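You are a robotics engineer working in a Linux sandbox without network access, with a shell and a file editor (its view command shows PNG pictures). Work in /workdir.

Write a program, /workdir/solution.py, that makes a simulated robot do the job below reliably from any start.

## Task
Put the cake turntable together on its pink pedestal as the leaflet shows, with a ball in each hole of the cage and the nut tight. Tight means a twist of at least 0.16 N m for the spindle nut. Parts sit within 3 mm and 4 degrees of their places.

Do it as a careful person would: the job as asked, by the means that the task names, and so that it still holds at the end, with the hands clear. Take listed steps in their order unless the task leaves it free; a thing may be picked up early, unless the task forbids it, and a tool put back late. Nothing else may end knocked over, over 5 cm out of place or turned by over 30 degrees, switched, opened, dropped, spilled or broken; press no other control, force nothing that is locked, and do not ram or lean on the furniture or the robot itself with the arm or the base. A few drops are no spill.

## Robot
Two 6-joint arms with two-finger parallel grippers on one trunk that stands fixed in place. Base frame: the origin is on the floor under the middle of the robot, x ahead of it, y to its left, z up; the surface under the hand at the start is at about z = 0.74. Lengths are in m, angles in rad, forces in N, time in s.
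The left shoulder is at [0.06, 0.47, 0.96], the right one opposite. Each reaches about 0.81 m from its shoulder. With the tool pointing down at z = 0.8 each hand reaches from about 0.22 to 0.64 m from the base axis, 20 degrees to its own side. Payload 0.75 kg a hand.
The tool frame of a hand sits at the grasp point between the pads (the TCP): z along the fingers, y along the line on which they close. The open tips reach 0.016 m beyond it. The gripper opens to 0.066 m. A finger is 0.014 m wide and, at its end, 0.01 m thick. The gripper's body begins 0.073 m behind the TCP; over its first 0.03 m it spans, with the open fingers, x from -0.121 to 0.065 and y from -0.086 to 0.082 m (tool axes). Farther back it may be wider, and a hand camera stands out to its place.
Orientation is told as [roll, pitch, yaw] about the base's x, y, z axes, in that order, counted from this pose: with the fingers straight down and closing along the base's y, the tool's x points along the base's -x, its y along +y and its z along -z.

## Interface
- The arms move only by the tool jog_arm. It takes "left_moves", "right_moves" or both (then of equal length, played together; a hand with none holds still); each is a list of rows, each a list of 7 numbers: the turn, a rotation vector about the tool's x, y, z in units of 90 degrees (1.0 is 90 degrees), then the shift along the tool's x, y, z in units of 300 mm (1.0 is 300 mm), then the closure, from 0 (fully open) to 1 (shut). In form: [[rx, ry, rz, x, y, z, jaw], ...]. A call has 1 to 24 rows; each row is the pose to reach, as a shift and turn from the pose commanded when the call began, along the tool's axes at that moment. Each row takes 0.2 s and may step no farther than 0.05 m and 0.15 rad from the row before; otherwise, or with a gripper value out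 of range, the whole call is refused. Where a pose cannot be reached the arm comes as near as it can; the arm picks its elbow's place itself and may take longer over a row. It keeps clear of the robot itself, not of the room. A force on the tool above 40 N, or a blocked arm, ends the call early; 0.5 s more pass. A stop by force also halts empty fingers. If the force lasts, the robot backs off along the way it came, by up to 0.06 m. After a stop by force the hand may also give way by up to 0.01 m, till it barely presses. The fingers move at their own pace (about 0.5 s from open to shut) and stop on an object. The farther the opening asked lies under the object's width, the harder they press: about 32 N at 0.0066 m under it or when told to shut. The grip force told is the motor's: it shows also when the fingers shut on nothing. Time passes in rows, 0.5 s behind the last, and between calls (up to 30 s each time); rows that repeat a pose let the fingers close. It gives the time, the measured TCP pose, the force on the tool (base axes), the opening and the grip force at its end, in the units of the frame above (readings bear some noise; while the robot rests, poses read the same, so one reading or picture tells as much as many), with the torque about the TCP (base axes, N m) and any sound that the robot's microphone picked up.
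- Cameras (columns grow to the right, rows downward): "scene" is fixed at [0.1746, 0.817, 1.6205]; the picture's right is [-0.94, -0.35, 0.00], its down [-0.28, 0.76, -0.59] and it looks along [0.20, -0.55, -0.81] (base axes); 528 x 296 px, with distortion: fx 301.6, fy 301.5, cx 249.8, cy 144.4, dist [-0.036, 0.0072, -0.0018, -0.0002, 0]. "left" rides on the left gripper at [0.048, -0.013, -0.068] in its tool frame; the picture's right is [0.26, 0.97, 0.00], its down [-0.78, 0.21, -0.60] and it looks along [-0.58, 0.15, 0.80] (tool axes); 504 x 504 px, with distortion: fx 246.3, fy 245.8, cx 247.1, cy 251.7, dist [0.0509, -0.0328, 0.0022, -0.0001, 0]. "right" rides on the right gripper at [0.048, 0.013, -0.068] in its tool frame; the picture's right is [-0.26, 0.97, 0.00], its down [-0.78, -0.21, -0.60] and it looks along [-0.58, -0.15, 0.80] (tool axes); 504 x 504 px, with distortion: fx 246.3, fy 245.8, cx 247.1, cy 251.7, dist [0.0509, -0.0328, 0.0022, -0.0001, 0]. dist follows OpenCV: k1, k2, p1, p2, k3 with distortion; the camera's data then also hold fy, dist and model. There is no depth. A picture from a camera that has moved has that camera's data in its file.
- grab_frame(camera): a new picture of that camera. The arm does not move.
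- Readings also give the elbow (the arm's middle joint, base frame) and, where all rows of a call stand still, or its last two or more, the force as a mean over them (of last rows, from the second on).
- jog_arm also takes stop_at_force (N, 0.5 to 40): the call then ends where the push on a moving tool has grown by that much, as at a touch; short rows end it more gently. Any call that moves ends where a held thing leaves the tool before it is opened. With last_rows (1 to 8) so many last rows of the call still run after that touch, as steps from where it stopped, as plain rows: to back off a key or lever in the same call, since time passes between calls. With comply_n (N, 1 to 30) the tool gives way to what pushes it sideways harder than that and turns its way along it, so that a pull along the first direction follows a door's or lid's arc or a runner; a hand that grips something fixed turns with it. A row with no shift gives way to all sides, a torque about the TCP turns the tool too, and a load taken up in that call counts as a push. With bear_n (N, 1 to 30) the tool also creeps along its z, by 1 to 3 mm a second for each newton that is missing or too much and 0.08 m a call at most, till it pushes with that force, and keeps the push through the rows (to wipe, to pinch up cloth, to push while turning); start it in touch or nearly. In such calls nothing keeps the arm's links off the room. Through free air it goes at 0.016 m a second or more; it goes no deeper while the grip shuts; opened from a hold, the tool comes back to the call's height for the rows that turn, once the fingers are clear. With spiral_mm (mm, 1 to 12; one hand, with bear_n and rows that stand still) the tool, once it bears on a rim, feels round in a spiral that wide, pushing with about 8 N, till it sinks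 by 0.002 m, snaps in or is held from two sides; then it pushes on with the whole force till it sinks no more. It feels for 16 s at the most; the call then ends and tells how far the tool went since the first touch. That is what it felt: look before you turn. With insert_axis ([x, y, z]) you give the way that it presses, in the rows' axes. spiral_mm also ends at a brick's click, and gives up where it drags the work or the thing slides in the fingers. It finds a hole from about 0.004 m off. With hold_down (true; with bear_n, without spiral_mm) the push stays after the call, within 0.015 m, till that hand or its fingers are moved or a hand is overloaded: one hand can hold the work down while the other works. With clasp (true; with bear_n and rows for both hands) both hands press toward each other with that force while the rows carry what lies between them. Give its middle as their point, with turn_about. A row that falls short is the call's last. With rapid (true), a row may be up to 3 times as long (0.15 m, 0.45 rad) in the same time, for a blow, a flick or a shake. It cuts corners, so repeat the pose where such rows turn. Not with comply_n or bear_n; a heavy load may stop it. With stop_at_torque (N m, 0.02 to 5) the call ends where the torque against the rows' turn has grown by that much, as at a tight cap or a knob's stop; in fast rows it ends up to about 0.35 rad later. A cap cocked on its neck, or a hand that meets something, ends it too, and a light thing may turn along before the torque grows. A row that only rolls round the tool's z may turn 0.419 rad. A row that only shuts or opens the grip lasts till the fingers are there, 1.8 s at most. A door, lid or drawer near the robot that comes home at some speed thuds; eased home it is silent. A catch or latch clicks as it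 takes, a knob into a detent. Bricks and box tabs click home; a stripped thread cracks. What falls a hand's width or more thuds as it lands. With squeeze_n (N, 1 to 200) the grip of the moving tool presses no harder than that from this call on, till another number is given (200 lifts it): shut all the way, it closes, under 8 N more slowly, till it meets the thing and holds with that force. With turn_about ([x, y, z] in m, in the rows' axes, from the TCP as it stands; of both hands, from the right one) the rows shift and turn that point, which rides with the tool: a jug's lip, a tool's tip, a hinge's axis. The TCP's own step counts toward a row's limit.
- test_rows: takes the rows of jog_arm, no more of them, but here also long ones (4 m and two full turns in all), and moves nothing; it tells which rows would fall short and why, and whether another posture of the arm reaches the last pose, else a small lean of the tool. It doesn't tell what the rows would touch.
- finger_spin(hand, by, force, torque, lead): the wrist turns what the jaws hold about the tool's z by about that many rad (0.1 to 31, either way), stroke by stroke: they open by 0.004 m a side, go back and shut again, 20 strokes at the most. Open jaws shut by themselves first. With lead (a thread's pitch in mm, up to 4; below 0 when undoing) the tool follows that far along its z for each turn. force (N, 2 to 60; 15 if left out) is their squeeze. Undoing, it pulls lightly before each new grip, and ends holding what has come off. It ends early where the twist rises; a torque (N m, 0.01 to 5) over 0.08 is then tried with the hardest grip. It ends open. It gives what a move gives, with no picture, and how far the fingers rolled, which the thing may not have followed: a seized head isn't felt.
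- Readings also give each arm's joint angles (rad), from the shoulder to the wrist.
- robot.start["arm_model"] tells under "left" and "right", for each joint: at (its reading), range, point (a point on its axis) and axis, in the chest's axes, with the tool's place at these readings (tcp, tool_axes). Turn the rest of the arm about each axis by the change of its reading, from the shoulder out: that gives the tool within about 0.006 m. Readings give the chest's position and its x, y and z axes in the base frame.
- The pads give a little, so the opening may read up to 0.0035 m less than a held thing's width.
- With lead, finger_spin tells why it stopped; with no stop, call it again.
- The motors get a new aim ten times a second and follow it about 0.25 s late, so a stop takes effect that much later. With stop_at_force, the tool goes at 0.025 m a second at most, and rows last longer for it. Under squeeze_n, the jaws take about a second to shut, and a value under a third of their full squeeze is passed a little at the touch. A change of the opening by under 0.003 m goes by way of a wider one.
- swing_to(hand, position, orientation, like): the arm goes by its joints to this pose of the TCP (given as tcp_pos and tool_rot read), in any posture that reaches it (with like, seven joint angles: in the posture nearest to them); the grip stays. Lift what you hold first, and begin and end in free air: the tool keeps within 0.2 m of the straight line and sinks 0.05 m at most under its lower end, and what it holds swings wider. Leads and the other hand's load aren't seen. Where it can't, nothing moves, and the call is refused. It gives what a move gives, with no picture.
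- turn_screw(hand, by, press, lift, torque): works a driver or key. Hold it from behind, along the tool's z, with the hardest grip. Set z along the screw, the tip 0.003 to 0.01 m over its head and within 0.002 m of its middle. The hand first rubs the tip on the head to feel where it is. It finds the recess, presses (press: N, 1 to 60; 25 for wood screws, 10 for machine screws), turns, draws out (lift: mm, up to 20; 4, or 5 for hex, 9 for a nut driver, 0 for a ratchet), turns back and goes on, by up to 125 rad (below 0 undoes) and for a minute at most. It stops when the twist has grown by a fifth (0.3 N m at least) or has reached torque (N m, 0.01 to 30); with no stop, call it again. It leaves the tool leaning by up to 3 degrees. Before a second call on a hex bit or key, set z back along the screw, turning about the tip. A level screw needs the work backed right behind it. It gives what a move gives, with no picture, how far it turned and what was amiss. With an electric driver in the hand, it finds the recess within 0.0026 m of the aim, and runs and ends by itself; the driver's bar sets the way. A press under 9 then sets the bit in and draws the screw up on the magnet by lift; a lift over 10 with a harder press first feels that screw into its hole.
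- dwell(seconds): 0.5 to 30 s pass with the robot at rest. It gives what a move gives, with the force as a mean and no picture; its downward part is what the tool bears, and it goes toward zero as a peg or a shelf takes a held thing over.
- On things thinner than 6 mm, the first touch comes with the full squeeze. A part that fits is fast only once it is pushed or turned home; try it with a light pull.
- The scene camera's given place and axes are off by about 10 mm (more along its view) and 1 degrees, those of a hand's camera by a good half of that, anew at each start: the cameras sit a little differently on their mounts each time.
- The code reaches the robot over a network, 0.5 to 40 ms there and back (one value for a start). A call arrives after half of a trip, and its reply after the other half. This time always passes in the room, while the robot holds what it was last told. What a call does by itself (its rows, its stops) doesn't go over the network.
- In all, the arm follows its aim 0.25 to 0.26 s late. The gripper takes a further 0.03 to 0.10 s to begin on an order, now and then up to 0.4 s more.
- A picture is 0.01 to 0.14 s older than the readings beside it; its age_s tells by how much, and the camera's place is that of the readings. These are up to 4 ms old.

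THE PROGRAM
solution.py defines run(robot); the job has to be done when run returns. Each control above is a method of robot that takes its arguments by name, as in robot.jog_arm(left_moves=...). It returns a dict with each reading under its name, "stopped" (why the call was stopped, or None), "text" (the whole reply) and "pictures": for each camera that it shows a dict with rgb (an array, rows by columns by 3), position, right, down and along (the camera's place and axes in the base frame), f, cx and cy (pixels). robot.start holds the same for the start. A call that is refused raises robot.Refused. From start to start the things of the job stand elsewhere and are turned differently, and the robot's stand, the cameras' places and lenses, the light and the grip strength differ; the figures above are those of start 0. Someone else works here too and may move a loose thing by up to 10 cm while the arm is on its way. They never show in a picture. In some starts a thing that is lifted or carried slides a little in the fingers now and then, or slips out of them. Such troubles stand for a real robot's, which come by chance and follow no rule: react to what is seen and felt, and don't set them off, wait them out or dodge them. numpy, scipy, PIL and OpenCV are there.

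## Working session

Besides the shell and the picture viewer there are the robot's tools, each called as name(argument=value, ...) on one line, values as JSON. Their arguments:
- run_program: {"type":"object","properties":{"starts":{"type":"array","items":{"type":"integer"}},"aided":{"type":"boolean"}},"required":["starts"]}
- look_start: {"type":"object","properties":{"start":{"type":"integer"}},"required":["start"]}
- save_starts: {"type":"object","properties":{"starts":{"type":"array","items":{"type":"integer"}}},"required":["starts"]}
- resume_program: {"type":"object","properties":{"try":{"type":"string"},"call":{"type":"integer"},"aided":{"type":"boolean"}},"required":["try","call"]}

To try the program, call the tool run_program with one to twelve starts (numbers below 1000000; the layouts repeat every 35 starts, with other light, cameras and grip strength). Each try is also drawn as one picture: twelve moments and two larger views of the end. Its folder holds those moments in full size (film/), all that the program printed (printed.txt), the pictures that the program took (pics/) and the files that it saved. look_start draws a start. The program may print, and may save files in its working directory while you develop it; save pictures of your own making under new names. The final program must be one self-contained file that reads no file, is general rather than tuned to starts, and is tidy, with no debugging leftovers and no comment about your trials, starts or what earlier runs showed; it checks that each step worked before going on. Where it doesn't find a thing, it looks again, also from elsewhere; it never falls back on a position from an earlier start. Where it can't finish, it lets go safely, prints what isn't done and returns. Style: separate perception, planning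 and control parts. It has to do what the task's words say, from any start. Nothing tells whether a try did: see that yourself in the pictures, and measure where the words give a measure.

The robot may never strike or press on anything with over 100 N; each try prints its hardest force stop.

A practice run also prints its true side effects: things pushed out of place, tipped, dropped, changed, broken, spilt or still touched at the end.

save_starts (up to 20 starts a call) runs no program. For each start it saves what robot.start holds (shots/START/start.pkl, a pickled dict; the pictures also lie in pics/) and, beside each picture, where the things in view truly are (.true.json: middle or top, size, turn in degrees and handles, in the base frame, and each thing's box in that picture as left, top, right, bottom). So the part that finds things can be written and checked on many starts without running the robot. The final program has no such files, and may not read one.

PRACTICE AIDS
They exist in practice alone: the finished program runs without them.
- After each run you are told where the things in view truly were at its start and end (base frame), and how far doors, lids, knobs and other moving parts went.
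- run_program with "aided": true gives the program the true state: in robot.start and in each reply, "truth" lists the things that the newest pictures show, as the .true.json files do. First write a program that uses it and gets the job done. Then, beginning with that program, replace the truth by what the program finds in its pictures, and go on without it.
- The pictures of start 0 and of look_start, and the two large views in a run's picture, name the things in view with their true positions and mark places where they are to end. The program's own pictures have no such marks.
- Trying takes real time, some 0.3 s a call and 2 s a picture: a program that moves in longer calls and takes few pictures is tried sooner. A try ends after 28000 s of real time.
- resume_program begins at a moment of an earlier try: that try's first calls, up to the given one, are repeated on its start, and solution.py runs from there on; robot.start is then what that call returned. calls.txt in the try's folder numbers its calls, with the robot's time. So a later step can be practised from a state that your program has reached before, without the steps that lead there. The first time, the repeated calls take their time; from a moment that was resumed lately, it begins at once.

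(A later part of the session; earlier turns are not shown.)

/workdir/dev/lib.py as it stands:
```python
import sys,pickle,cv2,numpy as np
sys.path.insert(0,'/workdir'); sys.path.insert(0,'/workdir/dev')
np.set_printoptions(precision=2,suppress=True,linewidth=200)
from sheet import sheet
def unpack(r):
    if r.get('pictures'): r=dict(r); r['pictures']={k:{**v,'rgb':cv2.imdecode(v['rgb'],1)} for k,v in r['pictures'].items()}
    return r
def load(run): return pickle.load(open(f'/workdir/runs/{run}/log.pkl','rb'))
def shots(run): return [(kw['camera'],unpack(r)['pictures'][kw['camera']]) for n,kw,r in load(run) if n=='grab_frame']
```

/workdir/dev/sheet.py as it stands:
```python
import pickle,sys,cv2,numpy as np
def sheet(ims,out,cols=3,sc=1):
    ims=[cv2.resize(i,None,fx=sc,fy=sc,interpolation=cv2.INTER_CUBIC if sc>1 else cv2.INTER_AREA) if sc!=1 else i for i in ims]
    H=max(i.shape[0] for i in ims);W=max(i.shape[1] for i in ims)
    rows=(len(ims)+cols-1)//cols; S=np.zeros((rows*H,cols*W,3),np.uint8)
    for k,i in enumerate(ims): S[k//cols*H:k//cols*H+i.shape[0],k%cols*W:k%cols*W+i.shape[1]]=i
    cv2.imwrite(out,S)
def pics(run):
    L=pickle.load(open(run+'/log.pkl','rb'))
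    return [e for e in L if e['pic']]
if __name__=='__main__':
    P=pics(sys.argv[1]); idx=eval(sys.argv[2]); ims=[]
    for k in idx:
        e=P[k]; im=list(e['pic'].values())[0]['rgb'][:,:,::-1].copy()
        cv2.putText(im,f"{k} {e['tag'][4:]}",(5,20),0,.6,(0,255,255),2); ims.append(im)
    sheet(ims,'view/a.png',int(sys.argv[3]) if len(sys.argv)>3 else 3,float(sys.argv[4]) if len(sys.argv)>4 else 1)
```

```bash
cd /workdir; cut -c1-130 runs/020_start0/dev.txt; cd dev; export OMP_NUM_THREADS=1 OPENBLAS_NUM_THREADS=1; python3 -c "
from lib import *
S=shots('020_start0'); print(len(S))
ims=[np.rot90(s['rgb'][:,:,::-1],-1 if h=='left' and i else 0).copy() for i,(h,s) in enumerate(S) if h!='scene' and i!=9]
sheet(ims,'../view/a.png',4,.68)"
```

```text
353 STEP 11
355   l jaw 0.05 w 50.0 0.1 
356   l move [508.5, 567.6, 966.6] lean 0.00 miss [-1.3, -1.4, -0.0] w 50.0 
357   fit platter [508.5, 567.2, 768.2] moved [0.0, -0.4, 0.6] tilt [0.0, -0.3] 0.897 52
357 [-882.6, 796.5, 1778.9, 1260.3, 1342.6, 2141.6] -0.0
358   l move [507.3, 566.2, 1016.6] lean 0.01 miss [-1.6, 0.2, -0.6] w 50.0 
362   l move [414.9, 682.1, 835.3] lean 1.17 miss [0.4, 0.2, -0.8] w 50.0 
363   l move [414.9, 682.1, 805.3] lean 1.17 miss [0.3, 1.0, 0.7] w 50.0 
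364   l move [414.9, 682.1, 795.3] lean 1.17 miss [0.8, 0.8, 1.2] w 50.0 
366   l move [446.5, 643.3, 795.3] lean 1.17 miss [-0.8, -0.7, -2.0] w 50.0 
368   l jaw 0 w 23.6 32.2 
370   l move [446.7, 643.0, 816.5] lean 1.27 miss [2.1, -1.3, 5.4] w 15.3 
371 [3.7, -6.9, 1.3, 11.0, 11.6, 0.2] [0.5, -1.0, -1.3]
372   l move [447.0, 642.6, 838.3] lean 1.42 miss [-0.0, -5.9, -3.2] w 13.9 
373 [10.4, 5.7, 5.3, -3.2, -1.0, -4.0] [-3.6, -8.8, 2.6]
374   l move [447.1, 642.5, 870.2] lean 1.57 miss [-0.1, -3.8, -4.1] w 13.9 
375 [6.3, 5.6, 3.3, -6.2, -5.9, 6.8] [2.6, 0.3, -11.0]
376   l move [447.1, 642.5, 900.2] lean 1.57 miss [-1.8, 1.2, -2.0] w 13.9 
377 [-5.7, 2.2, 4.3, -2.1, -2.2, 2.8]
379 [-230.4, 634.4, 2009.0, 1197.2, 1805.2, 2017.2]
380   l move [369.1, 354.8, 902.0] lean 1.57 miss [12.7, 20.8, 4.0] w 13.9 
382   l move [369.1, 354.8, 892.0] lean 1.57 miss [13.6, 23.4, 5.8] w 13.8 
385   r move [340.0, -100.0, 900.0] lean 0.60 miss [0.5, -2.1, 0.4] w 34.4 
386 cpu 0.705
14
```

View /workdir/view/a.png

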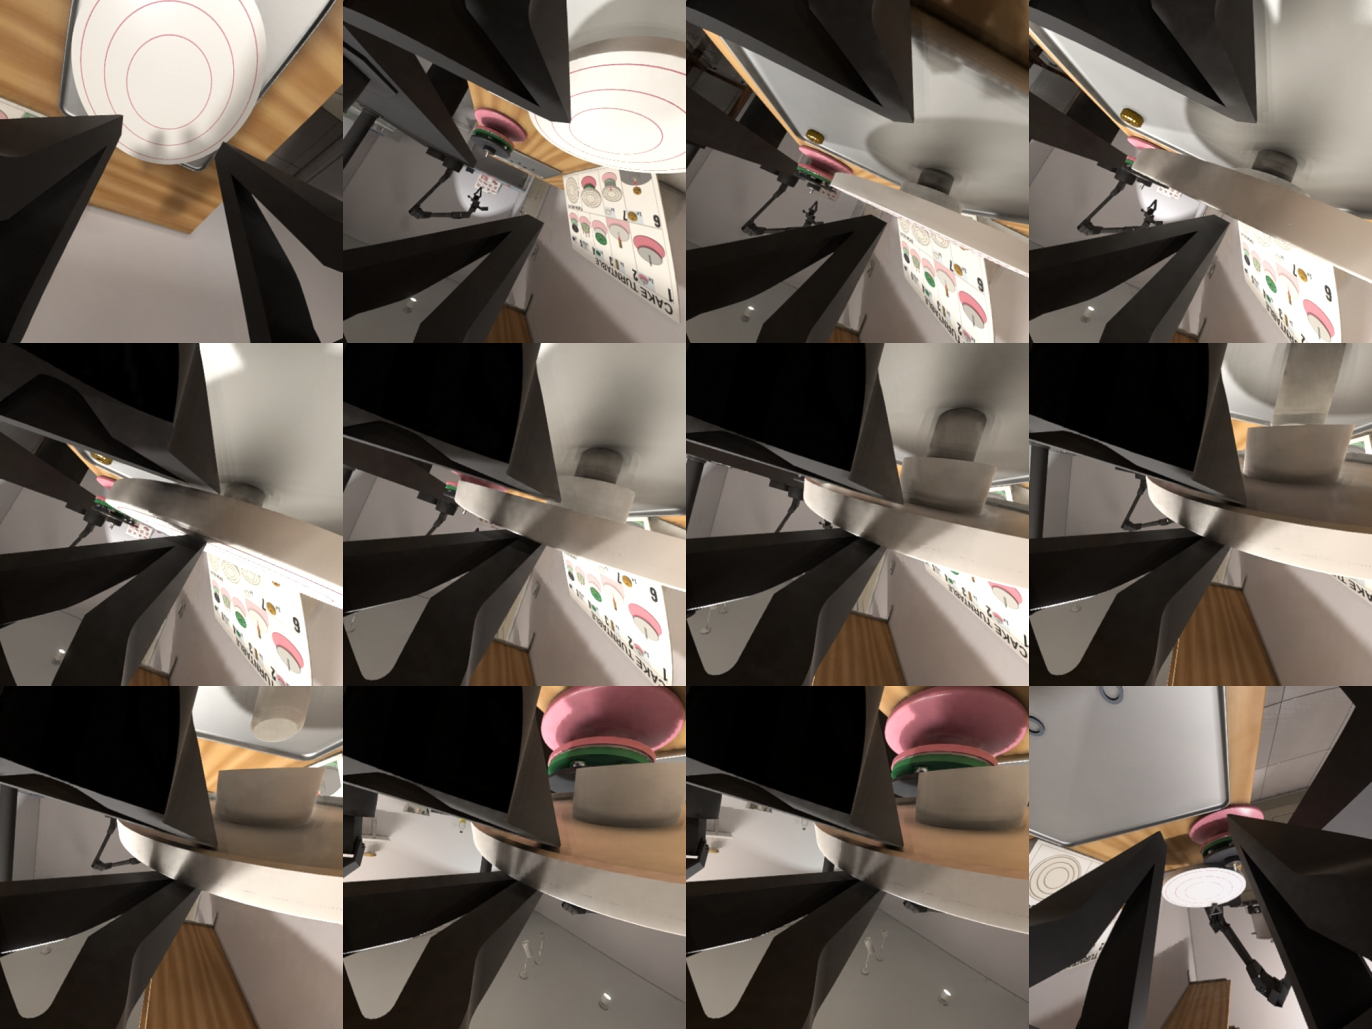

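```bash
cd /workdir; wc -l src/*.py dev/*.py
```

```text
   146 src/a_geometry.py
   516 src/b_perception.py
   172 src/c_planning.py
   128 src/d_control.py
   237 src/e_job.py
    54 dev/ba.py
    12 dev/ba2.py
     9 dev/ba3.py
    19 dev/cam.py
    13 dev/ctl.py
    14 dev/ctl2.py
    35 dev/e1.py
    11 dev/e2.py
    51 dev/e3.py
    19 dev/e4.py
    62 dev/fing.py
    51 dev/harness.py
    14 dev/jm.py
    32 dev/kin.py
    33 dev/lag.py
    39 dev/lag2.py
     9 dev/lib.py
    14 dev/mont.py
    48 dev/off.py
    45 dev/off2.py
    12 dev/off3.py
    19 dev/ov.py
    17 dev/rec.py
    16 dev/sheet.py
    15 dev/t1.py
    46 dev/t10.py
    40 dev/t11.py
    13 dev/t12.py
    33 dev/t13.py
    15 dev/t14.py
    27 dev/t15.py
    24 dev/t16.py
    13 dev/t2.py
    13 dev/t3.py
     5 dev/t4.py
    24 dev/t5.py
    15 dev/t6.py
    19 dev/t7.py
    18 dev/t8.py
    11 dev/t9.py
    17 dev/truth.py
    36 dev/vf.py
    31 dev/x1.py
    35 dev/x2.py
    20 dev/x3.py
    23 dev/x4.py
    30 dev/x5.py
    18 dev/x6.py
    59 dev/xlib.py
    11 dev/zoom.py
  2458 total
```

```bash
cd /workdir; cat src/a_geometry.py src/b_perception.py
```

```text
"""Puts the cake turntable together: bush, cage, six balls, disc, nut and platter, in that order.

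The joint readings are some degrees off, so each arm is first calibrated with its own camera. Every
part is then found by fitting its outline to the pictures, and is measured again once it is held.

Parts of this file: geometry, perception, planning, control, and the job itself.
Poses are 4 x 4 matrices in the base frame; lengths are in m and angles in rad.
"""
import itertools
from dataclasses import dataclass, field

import cv2
import numpy as np
from scipy.optimize import least_squares
from scipy.spatial.transform import Rotation

# ======================================================================================================
# Geometry
# ======================================================================================================

TABLE = 0.740
DOWN = np.diag([-1.0, 1.0, -1.0])
UP = np.array([0.0, 0.0, 1.0])
norm = np.linalg.norm
inv = np.linalg.inv


class Trouble(Exception):
    """A step could not be done."""


def rot_y(angle):
    c, s = np.cos(angle), np.sin(angle)
    return np.array([[c, 0, s], [0, 1, 0], [-s, 0, c]])


def rot_z(angle):
    c, s = np.cos(angle), np.sin(angle)
    return np.array([[c, -s, 0], [s, c, 0], [0, 0, 1]])


def pose(position=(0, 0, 0), rotation=np.eye(3)):
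    matrix = np.eye(4)
    matrix[:3, :3], matrix[:3, 3] = rotation, position
    return matrix


def twist(six):
    """The pose made of a shift and a rotation vector."""
    return pose(six[:3], cv2.Rodrigues(np.array(six[3:6], float))[0])


def untwist(matrix):
    return np.r_[matrix[:3, 3], Rotation.from_matrix(matrix[:3, :3]).as_rotvec()]


def apply(matrix, points):
    return np.asarray(points) @ matrix[:3, :3].T + matrix[:3, 3]


def shifted(matrix, by):
    return pose(matrix[:3, 3] + by, matrix[:3, :3])


def attitude(heading, lean=0.0, roll=0.0):
    """A tool that points down, leaned toward the heading and then rolled about its own axis."""
    return rot_z(heading) @ rot_y(-lean) @ DOWN @ rot_z(roll)


def unit(vectors):
    return vectors / (norm(vectors, axis=-1, keepdims=True) + 1e-12)


def compass(count, first=0.0):
    """Level unit vectors, evenly spread."""
    angles = first + np.arange(count) * 2 * np.pi / count
    return np.c_[np.cos(angles), np.sin(angles), np.zeros(count)]


class Kinematics:
    """One arm's chain, and how far its true joint angles lie from the ones it reports."""

    UPPER, FORE, HAND = np.array([0.0595, 0.0, 0.3]), 0.3, 0.1997
    LOW = np.array([-2.9, -1.7, 0.2, -2.9, 0.15, -2.9])
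    HIGH = np.array([2.9, 1.17, 3.0, 2.9, 2.1, 2.9])

    def __init__(self, shoulder, sign):
        self.shoulder, self.sign = np.array(shoulder, float), sign
        self.errors = np.zeros(12)  # six joint offsets, three kinds of give, a shift of the shoulder

    def forward(self, joints):
        rotation = rot_z(self.sign * joints[0]) @ rot_y(joints[1])
        elbow = self.shoulder + rotation @ self.UPPER
        rotation = rotation @ rot_y(joints[2])
        wrist = elbow + self.FORE * rotation[:, 2]
        rotation = rotation @ rot_z(self.sign * joints[3]) @ rot_y(joints[4]) @ rot_z(self.sign * joints[5])
        return pose(wrist + self.HAND * rotation[:, 2], rotation)

    def inverse(self, tool):
        """Joint angles with the elbow up and the wrist bent forward, or None beyond the reach."""
        wrist = tool[:3, 3] - self.HAND * tool[:3, 2] - self.shoulder
        upper, crank = norm(self.UPPER), np.arctan2(self.UPPER[0], self.UPPER[2])
        cosine = (wrist @ wrist - upper ** 2 - self.FORE ** 2) / (2 * upper * self.FORE)
        if abs(cosine) > 1:
            return None
        bend, waist = np.arccos(cosine), np.arctan2(wrist[1], wrist[0])
        lift = np.arctan2(norm(wrist[:2]), wrist[2]) - np.arctan2(self.FORE * np.sin(bend), upper + self.FORE * cosine)
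        rest = (rot_z(waist) @ rot_y(lift + bend)).T @ tool[:3, :3]
        return np.array([self.sign * waist, lift - crank, bend + crank, self.sign * np.arctan2(rest[1, 2], rest[0, 2]),
                         np.arccos(np.clip(rest[2, 2], -1, 1)), self.sign * np.arctan2(rest[2, 1], -rest[2, 0])])

    @staticmethod
    def levers(joints):
        """How strongly the arm's own weight bears on each joint."""
        fore, (sin_roll, sin_bend), (cos_roll, cos_bend) = joints[1] + joints[2], np.sin(joints[3:5]), np.cos(joints[3:5])
        return np.array([0, np.sin(joints[1] + 0.2) + np.sin(fore), np.sin(fore), -np.sin(fore) * sin_bend * sin_roll,
                         np.sin(fore) * cos_bend + np.cos(fore) * sin_bend * cos_roll, 0])

    def slip(self, joints, errors):
        """True minus reported angles: an offset of each joint, and some give under the weight."""
        return errors[:6] + errors[[6, 6, 7, 8, 8, 8]] * self.levers(joints)

    def true_pose(self, joints, errors=None):
        errors = self.errors if errors is None else errors
        return shifted(self.forward(joints + self.slip(joints, errors)), errors[9:12])

    def joints_for(self, tool):
        """The reported angles at which the tool truly stands at this pose, or None."""
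        true = self.inverse(shifted(tool, -self.errors[9:]))
        if true is None:
            return None
        return true - self.slip(true - self.slip(true, self.errors), self.errors)

    def reaches(self, tool):
        joints = self.joints_for(tool)
        return joints is not None and (joints > self.LOW).all() and (joints < self.HIGH).all() and joints[2] > 0.6

    def heading_to(self, point):
        return np.arctan2(point[1] - self.shoulder[1], point[0] - self.shoulder[0])

    def between(self, first, last, share):
        """Joint angles part of the way along a straight line of the tool."""
        joints = first + share * (last - first)
        place = (1 - share) * self.forward(first)[:3, 3] + share * self.forward(last)[:3, 3]
        straight = self.inverse(pose(place, self.forward(joints)[:3, :3]))
        return joints if straight is None else straight


# ======================================================================================================
# Perception
# ======================================================================================================

class Shape:
    """A part as the camera sees it: edges and round bodies about an origin in the middle of its foot.

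    Bodies are cylinders (radius, bottom, top). A cue names the colour on the inner side of an outline;
    a hint names what must show near the part's middle for a spot to be worth a closer look.
    """

    def __init__(self, name, bodies=(), hint=None):
        self.name, self.bodies, self.hint = name, list(bodies), hint
        self.edges, self.walls, self.sphere = [], [], 0.0

    def edge(self, points, tangents, faces, cue, crease):
        """Edge points between two faces; they show as an outline, or also as a crease."""
        spread = [np.broadcast_to(np.array(item, float), np.shape(points)) for item in (points, tangents, *faces)]
        self.edges.append((*spread, cue, crease))
        return self

    def rim(self, radius, height, lid=1, cue=None, crease=False, hole=False, at=(0, 0), count=None):
        around = compass(count or int(np.clip(radius * 1500, 20, 96)))
        return self.edge(np.r_[at, height] + radius * around, np.cross(UP, around),
                         (-around if hole else around, lid * UP), cue, crease)

    def drum(self, radius, bottom, top, cue=None, **options):
        if top - bottom > 0.6 * radius and not options:
            self.walls.append((radius, bottom, top, cue))
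        return self.rim(radius, top, 1, cue, **options).rim(radius, bottom, -1, cue, **options)

    def bore(self, radius, height):
        return self.rim(radius, height, crease=True, hole=True)

    def plate(self, radius, bottom, top, cue):
        return self.rim(radius, top, 1, cue, crease=True).rim(radius, bottom, -1, cue)

    def line(self, start, end, outward, cue=None, count=16):
        points = np.linspace(start, end, count)
        return self.edge(points, unit(points[-1] - points[0]), (outward, outward), cue, None)

    def ball(self, radius):
        self.sphere = radius
        return self

    def outline(self, eye, every=1):
        """Yields points, unit steps outward across the sight line, which points show, and the cue."""
        eye = eye[..., None, :]
        for points, tangents, first, second, cue, crease in self.edges:
            points, tangents, first, second = (item[::every] for item in (points, tangents, first, second))
            sight = eye - points
            faces = (sight * first).sum(-1) > 0, (sight * second).sum(-1) > 0
            across = unit(np.cross(tangents, sight))
            across *= np.sign((across * (first + second)).sum(-1, keepdims=True) + 1e-9)
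            shows = faces[0] | faces[1] if crease else faces[0] ^ faces[1]
            yield points + 0 * sight, across, shows | (crease is None), cue
        for radius, bottom, top, cue in self.walls:
            heights = np.linspace(bottom, top, int((top - bottom) / 0.0025) + 2)[1:-1][::every]
            graze = np.arccos(np.minimum(1, radius / (norm(eye[..., :2], axis=-1) + 1e-9)))
            angles = np.arctan2(eye[..., 1], eye[..., 0]) + graze * np.repeat([1, -1], len(heights))
            across = np.stack([np.cos(angles), np.sin(angles), 0 * angles], -1)
            yield radius * across + np.tile(heights, 2)[:, None] * UP, across, graze + 0 * angles > 0.2, cue
        if self.sphere:
            sight, around = eye - self.sphere * UP, compass(32 // every)
            level = unit(np.cross(sight, [0.02, 0.03, 1.0]))
            across = around[:, :1] * level + around[:, 1:2] * np.cross(unit(sight), level)
            reach = self.sphere / np.sqrt(1 - self.sphere ** 2 / (sight ** 2).sum(-1, keepdims=True))
            yield self.sphere * UP + reach * across, across, np.ones(across.shape[:-1], bool), None

    def hides(self, points, eye, shrink=0.0006):
        """Which points lie behind one of the bodies."""
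        sight, hidden = eye - points, np.zeros(points.shape[:-1], bool)
        climb = np.where(abs(sight[..., 2]) < 1e-9, 1e-9, sight[..., 2])
        nearest = -(points[..., :2] * sight[..., :2]).sum(-1) / ((sight[..., :2] ** 2).sum(-1) + 1e-12)
        for radius, bottom, top in self.bodies:
            ends = np.clip([(height - points[..., 2]) / climb for height in (bottom + shrink, top - shrink)], 0, 1)
            passing = points[..., :2] + np.clip(nearest, ends.min(0), ends.max(0))[..., None] * sight[..., :2]
            hidden |= (ends[0] != ends[1]) & (norm(passing, axis=-1) < radius - shrink)
        return hidden

    @property
    def radius(self):
        return max((body[0] for body in self.bodies), default=0.15)

    @property
    def height(self):
        return max((body[2] for body in self.bodies), default=0.0)


RACE, SHOULDER, THREAD_TOP = 0.0543, 0.095, 0.109  # heights above the pedestal's foot
CAGE_PLATE = 0.008
TRAY_FLOOR, TRAY_RIM, TRAY_HALF = 0.004, 0.012, np.array([0.17, 0.14])
LEAFLET_HALF, LEAFLET_TOP = 0.21, np.array([0.193, 0.0, 0.265])
POCKETS = 0.047 * compass(6)
WORK_AREA = np.array([[0.2, -0.55], [0.78, 0.9]])

PEDESTAL = Shape("pedestal", [(0.085, 0, 0.0078), (0.0645, 0.047, RACE), (0.005, RACE, THREAD_TOP)])
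PEDESTAL.rim(0.085, 0.0078, cue="pink", crease=True).rim(0.06425, RACE, cue="grey", crease=True)
BUSH = Shape("bush", [(0.009, 0, 0.041)], "brass").drum(0.009, 0.0005, 0.0402, "yellow")
CAGE = Shape("cage", [(0.064, 0.003, CAGE_PLATE), (0.0147, 0, 0.018)]).plate(0.064, 0.003, CAGE_PLATE, "green")
CAGE.bore(0.0095, 0.018)
BALL = Shape("ball", [(0.0095, 0, 0.019)], "glint").ball(0.0095)
DISC = Shape("disc", [(0.064, 0, 0.0053), (0.02, 0.0053, 0.021)]).drum(0.064, 0, 0.0053, "dark").bore(0.0094, 0.021)
NUT = Shape("nut", [(0.014, 0, 0.0115), (0.0122, 0.0115, 0.013)], "brass").drum(0.0137, 0.001, 0.0114, "yellow")
NUT.bore(0.0042, 0.013)
PLATTER = Shape("platter", [(0.026, 0, 0.025), (0.11, 0.025, 0.039)]).rim(0.11, 0.039, cue="white", crease=True)


def tray_shape():
    shape = Shape("tray")
    for normal in compass(4):
        middle, along = np.r_[TRAY_HALF, 0] * normal + TRAY_RIM * UP, np.r_[TRAY_HALF - 0.025, 0] * np.cross(UP, normal)
        shape.line(middle - along, middle + along, normal, "grey", 24)
    return shape


def leaflet_shape():
    half = np.array([0, LEAFLET_HALF, 0])
    shape = Shape("leaflet").line(-half, half, -LEAFLET_TOP, "white", 40)
    return shape.line(half, half + LEAFLET_TOP / 2, half, "white").line(-half, LEAFLET_TOP / 2 - half, -half, "white")


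TRAY, LEAFLET = tray_shape(), leaflet_shape()

FINGER_TIP, FINGER_FRONT, FINGER_BACK = 0.0152, 0.008, -0.0016


def finger_corners(side, width):
    """A finger's two corners at the tip, and the ways in which its outline runs back from them."""
    near, far = (np.array([x, side * width / 2, FINGER_TIP]) for x in (FINGER_FRONT, FINGER_BACK))
    return near, far, np.array([0.209, side * 0.414, -1]), np.array([-0.350, side * 0.0953, -1])


def fingers_shape(width):
    shape = Shape("fingers")
    for side in (1, -1):
        near, far, near_way, far_way = finger_corners(side, width)
        back = near + [0, side * 0.0026, 0]
        shape.line(0.85 * near + 0.15 * far, 0.15 * near + 0.85 * far, [0, -side, 1], "dark", 8)
        shape.line(far + 0.003 * far_way, far + 0.05 * far_way, [-1, -side, 0], "dark", 24)
        shape.line(back + 0.003 * near_way, back + 0.036 * near_way, [1, side * 0.3, 1], "dark", 20)
    return shape


@dataclass(eq=False)
class Thing:
    """Something in the room, and where it was last seen."""
    shape: Shape
    place: np.ndarray

    @property
    def spot(self):
        return self.place[:3, 3]

    def hides(self, points, eye):
        inward = inv(self.place)
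        return self.shape.hides(apply(inward, points), apply(inward, eye), -0.0015)

    def distance(self, points, footprint=False):
        """How far the points are from it, or from the ground that it takes up."""
        x, y, z = np.moveaxis(apply(inv(self.place), points), -1, 0)
        if self.shape is LEAFLET:
            slope = unit(LEAFLET_TOP)
            return np.max([z * slope[0] - x * slope[2], abs(y) - LEAFLET_HALF, z - LEAFLET_TOP[2]], 0)
        if self.shape is TRAY:
            beyond = np.stack([abs(x), abs(y)], -1) - TRAY_HALF + 0.02
            outside = norm(np.maximum(beyond, 0), axis=-1) + np.minimum(beyond.max(-1), 0) - 0.02
            rim = np.maximum(abs(outside + 0.004) - 0.004, z - TRAY_RIM)
            return rim if footprint else np.minimum(rim, np.maximum(outside, z - TRAY_FLOOR + 0.004))
        if footprint:
            return np.hypot(x, y) - (0.026 if self.shape is PLATTER else self.shape.radius)
        gaps = [(np.hypot(x, y) - radius, np.maximum(bottom - z, z - top)) for radius, bottom, top in self.shape.bodies]
        return np.min([np.hypot(*np.maximum(gap, 0)) + np.minimum(np.maximum(*gap), 0) for gap in gaps], 0)
< truncated lines 322-408 >
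....maximum(green - np.maximum(red, blue), 0) + 0.1 * light + 3) * 0.7
        if name == "yellow":
            glare = np.clip(np.minimum(np.minimum(red, green / self.camera.gains[1]) - 215, green - blue) / 20, 0, 1)
            return np.maximum(3 * glare, 5 * (np.minimum(green, red * 0.95) - blue) / (green + 6))
        if name == "brass":
            return cv2.dilate(self.layer("yellow"), np.ones((15, 15))) > 2.5
        if name == "glint":
            peaks = cv2.morphologyEx(np.log(light), cv2.MORPH_TOPHAT, np.ones((11, 11)))
            return cv2.dilate(peaks, np.ones((21, 21))) > 0.12
        if name == "grey":
            return np.clip(1.4 - (red - np.minimum(green, blue)) / light * 3, 0, 1)
        if name == "white":
            return 2 * np.log(blue + 8)
        return -2 * np.log(light)

    def covered(self):
        mask = np.ones(self.raw.shape[:2], np.uint8)
        mask[4:-4, 4:-4] = 0
        for side in (1, -1):
            near, far, near_way, far_way = finger_corners(side, self.width)
            back = near + [0, side * 0.0026, 0]
            chain = [far + length * far_way for length in (0.075, 0.06, 0.04, 0.02, 0)] + [near]
            chain += [back + length * near_way for length in (0, 0.015, 0.03)]
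            pixels = self.camera.project(apply(inv(self.camera.mount), np.array(chain)))
            edge = np.sign(pixels[-1, 0] - pixels[5, 0]) * 2000
            rise = min(0, (pixels[-1, 1] - pixels[-2, 1]) / abs(pixels[-1, 0] - pixels[-2, 0]))
            corners = [pixels[-1] + [edge, 2000 * rise], [edge, 2000], [pixels[0, 0], 2000]]
            cv2.fillPoly(mask, [np.int32(np.vstack([pixels, corners]).round())], 1)
        return cv2.dilate(mask, np.ones((7, 7), np.uint8))

    def clear(self, pixels):
        return sample(self.layer("covered"), pixels) < 0.5

    def trace(self, pixels, normals, cue, reach):
        """How far along each normal the best edge lies, in pixels, and whether there is one."""
        steps = np.arange(-reach - 2, reach + 2.01, 0.5)
        lines = pixels[:, None] + steps[:, None] * normals[:, None]
        colours, steps = sample(self.layer("colour"), lines), steps[4:-4]
        slope = norm(colours[:, 5:-3] - colours[:, 3:-5], axis=2)
        score = slope / np.sqrt(colours[:, 4:-4].mean(2) + 10) * np.exp(-0.7 * (steps / reach) ** 2)
        if cue:
            level = sample(self.layer(cue), lines)
            score *= np.clip(3 * (level[:, :-8] - level[:, 8:]) - 0.15, 0, 1)
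        score[:, 1:-1] *= (slope[:, 1:-1] >= slope[:, 2:]) & (slope[:, 1:-1] > slope[:, :-2])
        score[:, [0, -1]] = 0
        rows, best = np.arange(len(pixels)), np.clip(score.argmax(1), 1, len(steps) - 2)
        before, peak, after = (slope[rows, best + step] for step in (-1, 0, 1))
        fine = np.clip(0.25 * (before - after) / np.minimum(before - 2 * peak + after, -1e-6), -0.5, 0.5)
        return steps[best] + fine, score[rows, best] > 0.3


@dataclass
class Fit:
    """Where a shape was found; the share of its visible outline that lies on edges tells how surely."""
    place: np.ndarray
    share: float
    count: int
    weight: np.ndarray


def measure(shape, place, picture, reach, blockers):
    """The outline's misses in pixels, how they change with the shape's pose, and which have an edge."""
    relative = inv(picture.place) @ place
    eye, parts = inv(relative)[:3, 3], [(np.zeros(0), np.zeros((0, 6)), np.zeros(0, bool))]
    for points, across, shows, cue in shape.outline(eye):
        pixels = picture.camera.project(apply(relative, points))
        shows = shows & (bool(shape.sphere) | ~shape.hides(points, eye))
        if shape.name != "fingers":
            shows &= picture.clear(pixels)
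        for blocker in blockers:
            shows &= ~blocker.hides(apply(place, points), apply(place, eye))
        if not shows.any():
            continue
        points, across, pixels = points[shows], across[shows], pixels[shows]
        moved = picture.camera.project(apply(relative, points[:, None] + 1e-5 * np.eye(3)))
        flow = (moved - pixels[:, None]) / 1e-5
        along = np.einsum("ni,nij->nj", np.cross(across, eye - points), flow)
        normals = unit(along[:, ::-1] * [1, -1])
        normals *= np.sign(np.einsum("ni,nij,nj->n", across, flow, normals))[:, None]
        pull = np.einsum("nij,nj->ni", flow, normals)
        misses, found = picture.trace(pixels, normals, cue, reach)
        parts.append((misses, np.c_[pull, np.cross(points, pull)], found))
    return [np.concatenate(column) for column in zip(*parts)]


def fit(shape, guess, pictures, doubt, reaches=(8, 5, 3, 2), blockers=()):
    """Moves the shape from a guess, uncertain by doubt in its own six axes, onto the pictures' edges."""
    place, prior = guess, np.diag(1 / np.square(doubt))
    for reach in reaches:
        misses, slopes, found = map(np.concatenate, zip(*(measure(shape, place, picture, reach, blockers)
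                                                          for picture in pictures)))
        drift, step = untwist(inv(guess) @ place), np.zeros(6)
        for scale in reach * np.array([1, 0.5, 0.3, 0.2, 0.2]):
            trust = found / (1 + ((misses - slopes @ step) / scale) ** 2) / max(1, reach / 2) ** 2
            weight = slopes.T @ (slopes * trust[:, None])
            step = np.linalg.solve(weight + prior, slopes.T @ (trust * misses) - prior @ drift)
        place = place @ twist(step)
    hits = found & (abs(misses - slopes @ step) < 0.8)
    return Fit(place, hits.sum() / max(len(hits), 1), int(hits.sum()), weight)


def outline_likeness(shape, picture, spots, rotation):
    """For each spot: how well the colours on both sides of the outline fit, and how much of it shows."""
    place = picture.place
    eyes, inward = np.float32((place[:3, 3] - spots) @ rotation), np.float32(rotation.T @ place[:3, :3])
    total, seen, whole = np.zeros((3, len(spots)))
    for points, across, shows, cue in shape.outline(eyes, 2):
        sight, offset = points - eyes[:, None], across * (0.002 if shape.radius < 0.03 else 0.007)
        inner, outer = (picture.camera.project((sight + way * offset) @ inward) for way in (-1, 1))
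        clear = shows & picture.clear(inner) & picture.clear(outer)
        if cue:
            contrast = sample(picture.layer(cue), inner) - sample(picture.layer(cue), outer)
            total += (np.clip(contrast / 0.7, -1, 1) * clear).sum(1)
            seen, whole = seen + clear.sum(1), whole + shows.sum(1)
    return total / np.maximum(seen, 1), seen / np.maximum(whole, 1)


def ball_rings(picture, spots, rings, count):
    """Pixels on rings about each ball; the inner ones follow the core, in which it mirrors the room."""
    inward, radius = inv(picture.place), BALL.sphere
    sight = apply(inward, spots + radius * UP)
    level, middle = unit(np.cross(sight, [0, 1, 0])), picture.camera.project(sight)
    axes = [(picture.camera.project(sight + radius * way) - picture.camera.project(sight - radius * way)) / 2
            for way in (level, np.cross(unit(sight), level))]
    rise = picture.camera.project(apply(inward, spots + 1.2 * radius * UP)) - middle
    rings = np.array(rings)[:, None, None]
    around = np.einsum("rai,inj->nraj", rings * compass(count)[:, :2], np.array(axes))
    return middle[:, None, None] + around + rise[:, None, None] * (rings < 0.8)


def ball_likeness(shape, picture, spots, rotation):
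    """A steel ball shows as a grey core with a glint, closed all round and not part of any bright line."""
    pixels = ball_rings(picture, spots, (0.15, 0.35, 0.55, 0.75, 0.95, 1.2, 1.5), 16)
    colours = sample(picture.layer("colour"), pixels) + 8
    logs, light = np.log(colours), np.log(colours.mean(-1))
    blue, core = logs[..., 2] - logs[..., 0], np.sort(light[:, :3].reshape(len(spots), -1))
    peak = core[:, -3:].mean(1)

    def line_through(rings):
        return rings.max(1).reshape(-1, 2, 8).min(1).max(1)

    glint = np.minimum(peak - np.maximum(core[:, :24].mean(1), np.sort(light[:, 3])[:, -5]), 0.6)
    closed = np.log(np.sort(norm(np.diff(logs[:, 1:6], axis=1), axis=-1).sum(1))[:, :3].mean(1) + 0.05)
    lone = np.clip(peak - line_through(light[:, 4:6]), -0.2, 0.5)
    grey = np.clip(blue[:, :3].mean((1, 2)) - line_through(blue[:, 5:]), -0.2, 0.4)
    tinted = np.minimum(abs(logs[:, :3] @ [-0.5, 1, -0.5]).mean((1, 2)), 0.2)
    shade = np.clip(np.median(light[:, 5:], (1, 2)) - np.median(light[:, 3:5], (1, 2)), -0.3, 0.2)
    score = 0.4 * glint + 0.37 * closed + 1.15 * lone + 0.65 * grey - 5.5 * tinted + shade + 0.04
    if np.median(norm(spots - picture.place[:3, 3], axis=1)) < 0.18:
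        rim = np.log(sample(picture.layer("colour"), ball_rings(picture, spots, (0.9, 1.05, 1.2), 32)) + 8)
        steps = norm(np.diff(rim, axis=1), axis=-1)
        score = 0.4 * score + 0.8 * np.clip(10 * steps[:, 0] - 15 * steps[:, 1], -0.3, 1).mean(1)
    return np.maximum(score, 0), picture.clear(pixels).mean((1, 2)) ** 3


def search(shape, pictures, level, things=(), around=None, least=0.25, rotation=np.eye(3)):
    """Places where the pictures together show such a part, as (score, pose), best first.

    The level is the height of the part's lowest point; around is a middle and how far from it to look."""
    low, high = WORK_AREA if around is None else (around[0][:2] - around[1], around[0][:2] + around[1])
    step = 0.008 if shape.radius > 0.03 else 0.002 if (high - low).max() > 0.05 else 0.001
    level += shape.height / 2 if rotation[2, 2] > 0.5 else shape.radius
    middles = np.stack(np.meshgrid(*map(np.arange, low, high, [step] * 2), level), -1).reshape(-1, 3)
    for thing in things:
        middles = middles[thing.distance(middles) > 0.6 * min(shape.radius, shape.height / 2)]
    spots, (total, weights) = middles - shape.height / 2 * rotation[:, 2], np.zeros((2, len(middles)))
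    for picture in pictures:
        place = picture.place
        ranges = norm(middles - place[:3, 3], axis=1)
        pixels = picture.camera.project(apply(inv(place), middles))
        keep = np.flatnonzero((abs(pixels - picture.camera.centre) < 290).all(1) & (ranges < 0.52))
        if shape.hint:
            keep = keep[picture.clear(pixels[keep])]
        for thing in things:
            keep = keep[~thing.hides(middles[keep], place[:3, 3])]
        weight = 1 / np.maximum(ranges, 0.2) ** 2
        if shape.hint:
            near = sample(picture.layer(shape.hint), pixels[keep]) > 0.5
            weights[keep[~near]] += weight[keep[~near]]
            keep = keep[near]
        for some in (keep[first:first + 8000] for first in range(0, len(keep), 8000)):
            score, showing = (ball_likeness if shape.sphere else outline_likeness)(shape, picture, spots[some], rotation)
            counts = weight[some] * showing * (showing > 0.4)
            total[some] += score * counts
            weights[some] += counts
    scores, found = total / (weights + 2), []
    while len(found) < 12 and len(spots) and scores.max() > least:
        near = norm(spots - spots[scores.argmax()], axis=1) < 1.7 * shape.radius
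        crest = np.maximum(scores - 0.8 * scores.max(), 0) * near
        found.append((scores.max(), pose(crest @ spots / crest.sum(), rotation)))
        scores[near] = -1
    return found


def calibrate_mount(camera, pictures):
    """Finds where the camera sits on the hand from the outline of the open fingers."""
    still = Picture.__new__(Picture)
    still.camera, still.joints, still.width = camera, pictures[0].joints, pictures[0].width
    still.raw, still.layers = np.sort([picture.raw for picture in pictures], 0)[len(pictures) * 3 // 4], {}
    shape, camera.mount = fingers_shape(still.width), camera.told
    fits = [fit(shape, still.tool @ pose(offset), [still], [0.006] * 3 + [0.008] * 3, (30, 20, 12, 7, 4, 3, 2, 2))
            for offset in [(0, 0, 0), (0.008, 0, 0), (-0.008, 0, 0), (0, 0, 0.01), (0, 0, -0.01)]]
    best = max(fits, key=lambda found: found.count)
    camera.mount = camera.by_fingers = inv(best.place) @ still.tool @ camera.told
    return best


def sight(shape, picture, level):
    """A large part in one picture, fitted so loosely that the arm's errors do not matter; or None."""
    best = None
    for _, guess in search(shape, [picture], level)[:2]:
        found = fit(shape, guess, [picture], [0.02, 0.02, 0.015, 0.07, 0.07, 1e-4], (12, 8, 5, 3, 2, 2))
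        fair = found.place[2, 2] > 0.98 and abs(found.place[2, 3] - level) < 0.04
        if fair and found.share > 0.72 and found.count > 55 and (best is None or found.count > best.count):
            best = found
    return best


def calibrate_arms(cameras, sightings, levels, slack=0.0006):
    """Finds the joints' errors that make all sightings of the large parts agree.

    A sighting is a picture, a shape, its pose in the camera's frame, and the weight of that pose.
    Returns where the parts stand and how badly each sighting fits.
    """
    size = 18 * len(cameras)
    shapes = list(dict.fromkeys(shape for _, shape, _, _ in sightings))
    spots = [np.median([(picture.place @ seen)[:3, 3] for picture, other, seen, _ in sightings if other is shape], 0)
             for shape in shapes]
    start = np.r_[np.zeros(size), np.ravel([[*spot[:2], levels[shape][0]] for shape, spot in zip(shapes, spots)])]
    doubt = np.r_[np.tile(np.repeat([0.01, 0.045, 0.003, 0.005, slack, 0.002], 3), len(cameras)),
                  np.ravel([[0.1, 0.1, levels[shape][1]] for shape in shapes])]
    noise = np.diag(np.square([0.0003, 0.0003, 0.0004, 0.003, 0.003]))
    whiten = [inv(np.linalg.cholesky(inv(weight[:5, :5] + np.eye(5)) + noise)) for *_, weight in sightings]
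    backs = [inv(seen) for _, _, seen, _ in sightings]

    def misses(values):
        arms = dict(zip(cameras, values[:size].reshape(-1, 18)))
        places, views, rows = values[size:].reshape(-1, 3), {}, []
        for (picture, shape, _, _), back, scale in zip(sightings, backs, whiten):
            if picture not in views:
                camera, own = picture.camera, arms[picture.camera]
                views[picture] = inv(camera.chain.true_pose(picture.joints, own[:12]) @ twist(own[12:]) @ camera.by_fingers)
            error = back @ views[picture]
            rows.append(scale @ np.r_[apply(error, places[shapes.index(shape)]), -error[1, 2], error[0, 2]])
        return np.array(rows)

    values, trust = start, np.ones(len(sightings))
    for limit in (40, 12, 5, 3):
        values = least_squares(lambda x: np.r_[(misses(x) * trust[:, None]).ravel(), (x - start) / doubt], values,
                               x_scale=doubt, method="lm", max_nfev=3 * len(values)).x
        bad = norm(misses(values), axis=1)
        trust = 1 / (1 + (bad / limit) ** 2)
    for camera, own in zip(cameras, values[:size].reshape(-1, 18)):
        camera.chain.errors, camera.mount = own[:12], twist(own[12:]) @ camera.by_fingers
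    return dict(zip(shapes, values[size:].reshape(-1, 3))), bad
```

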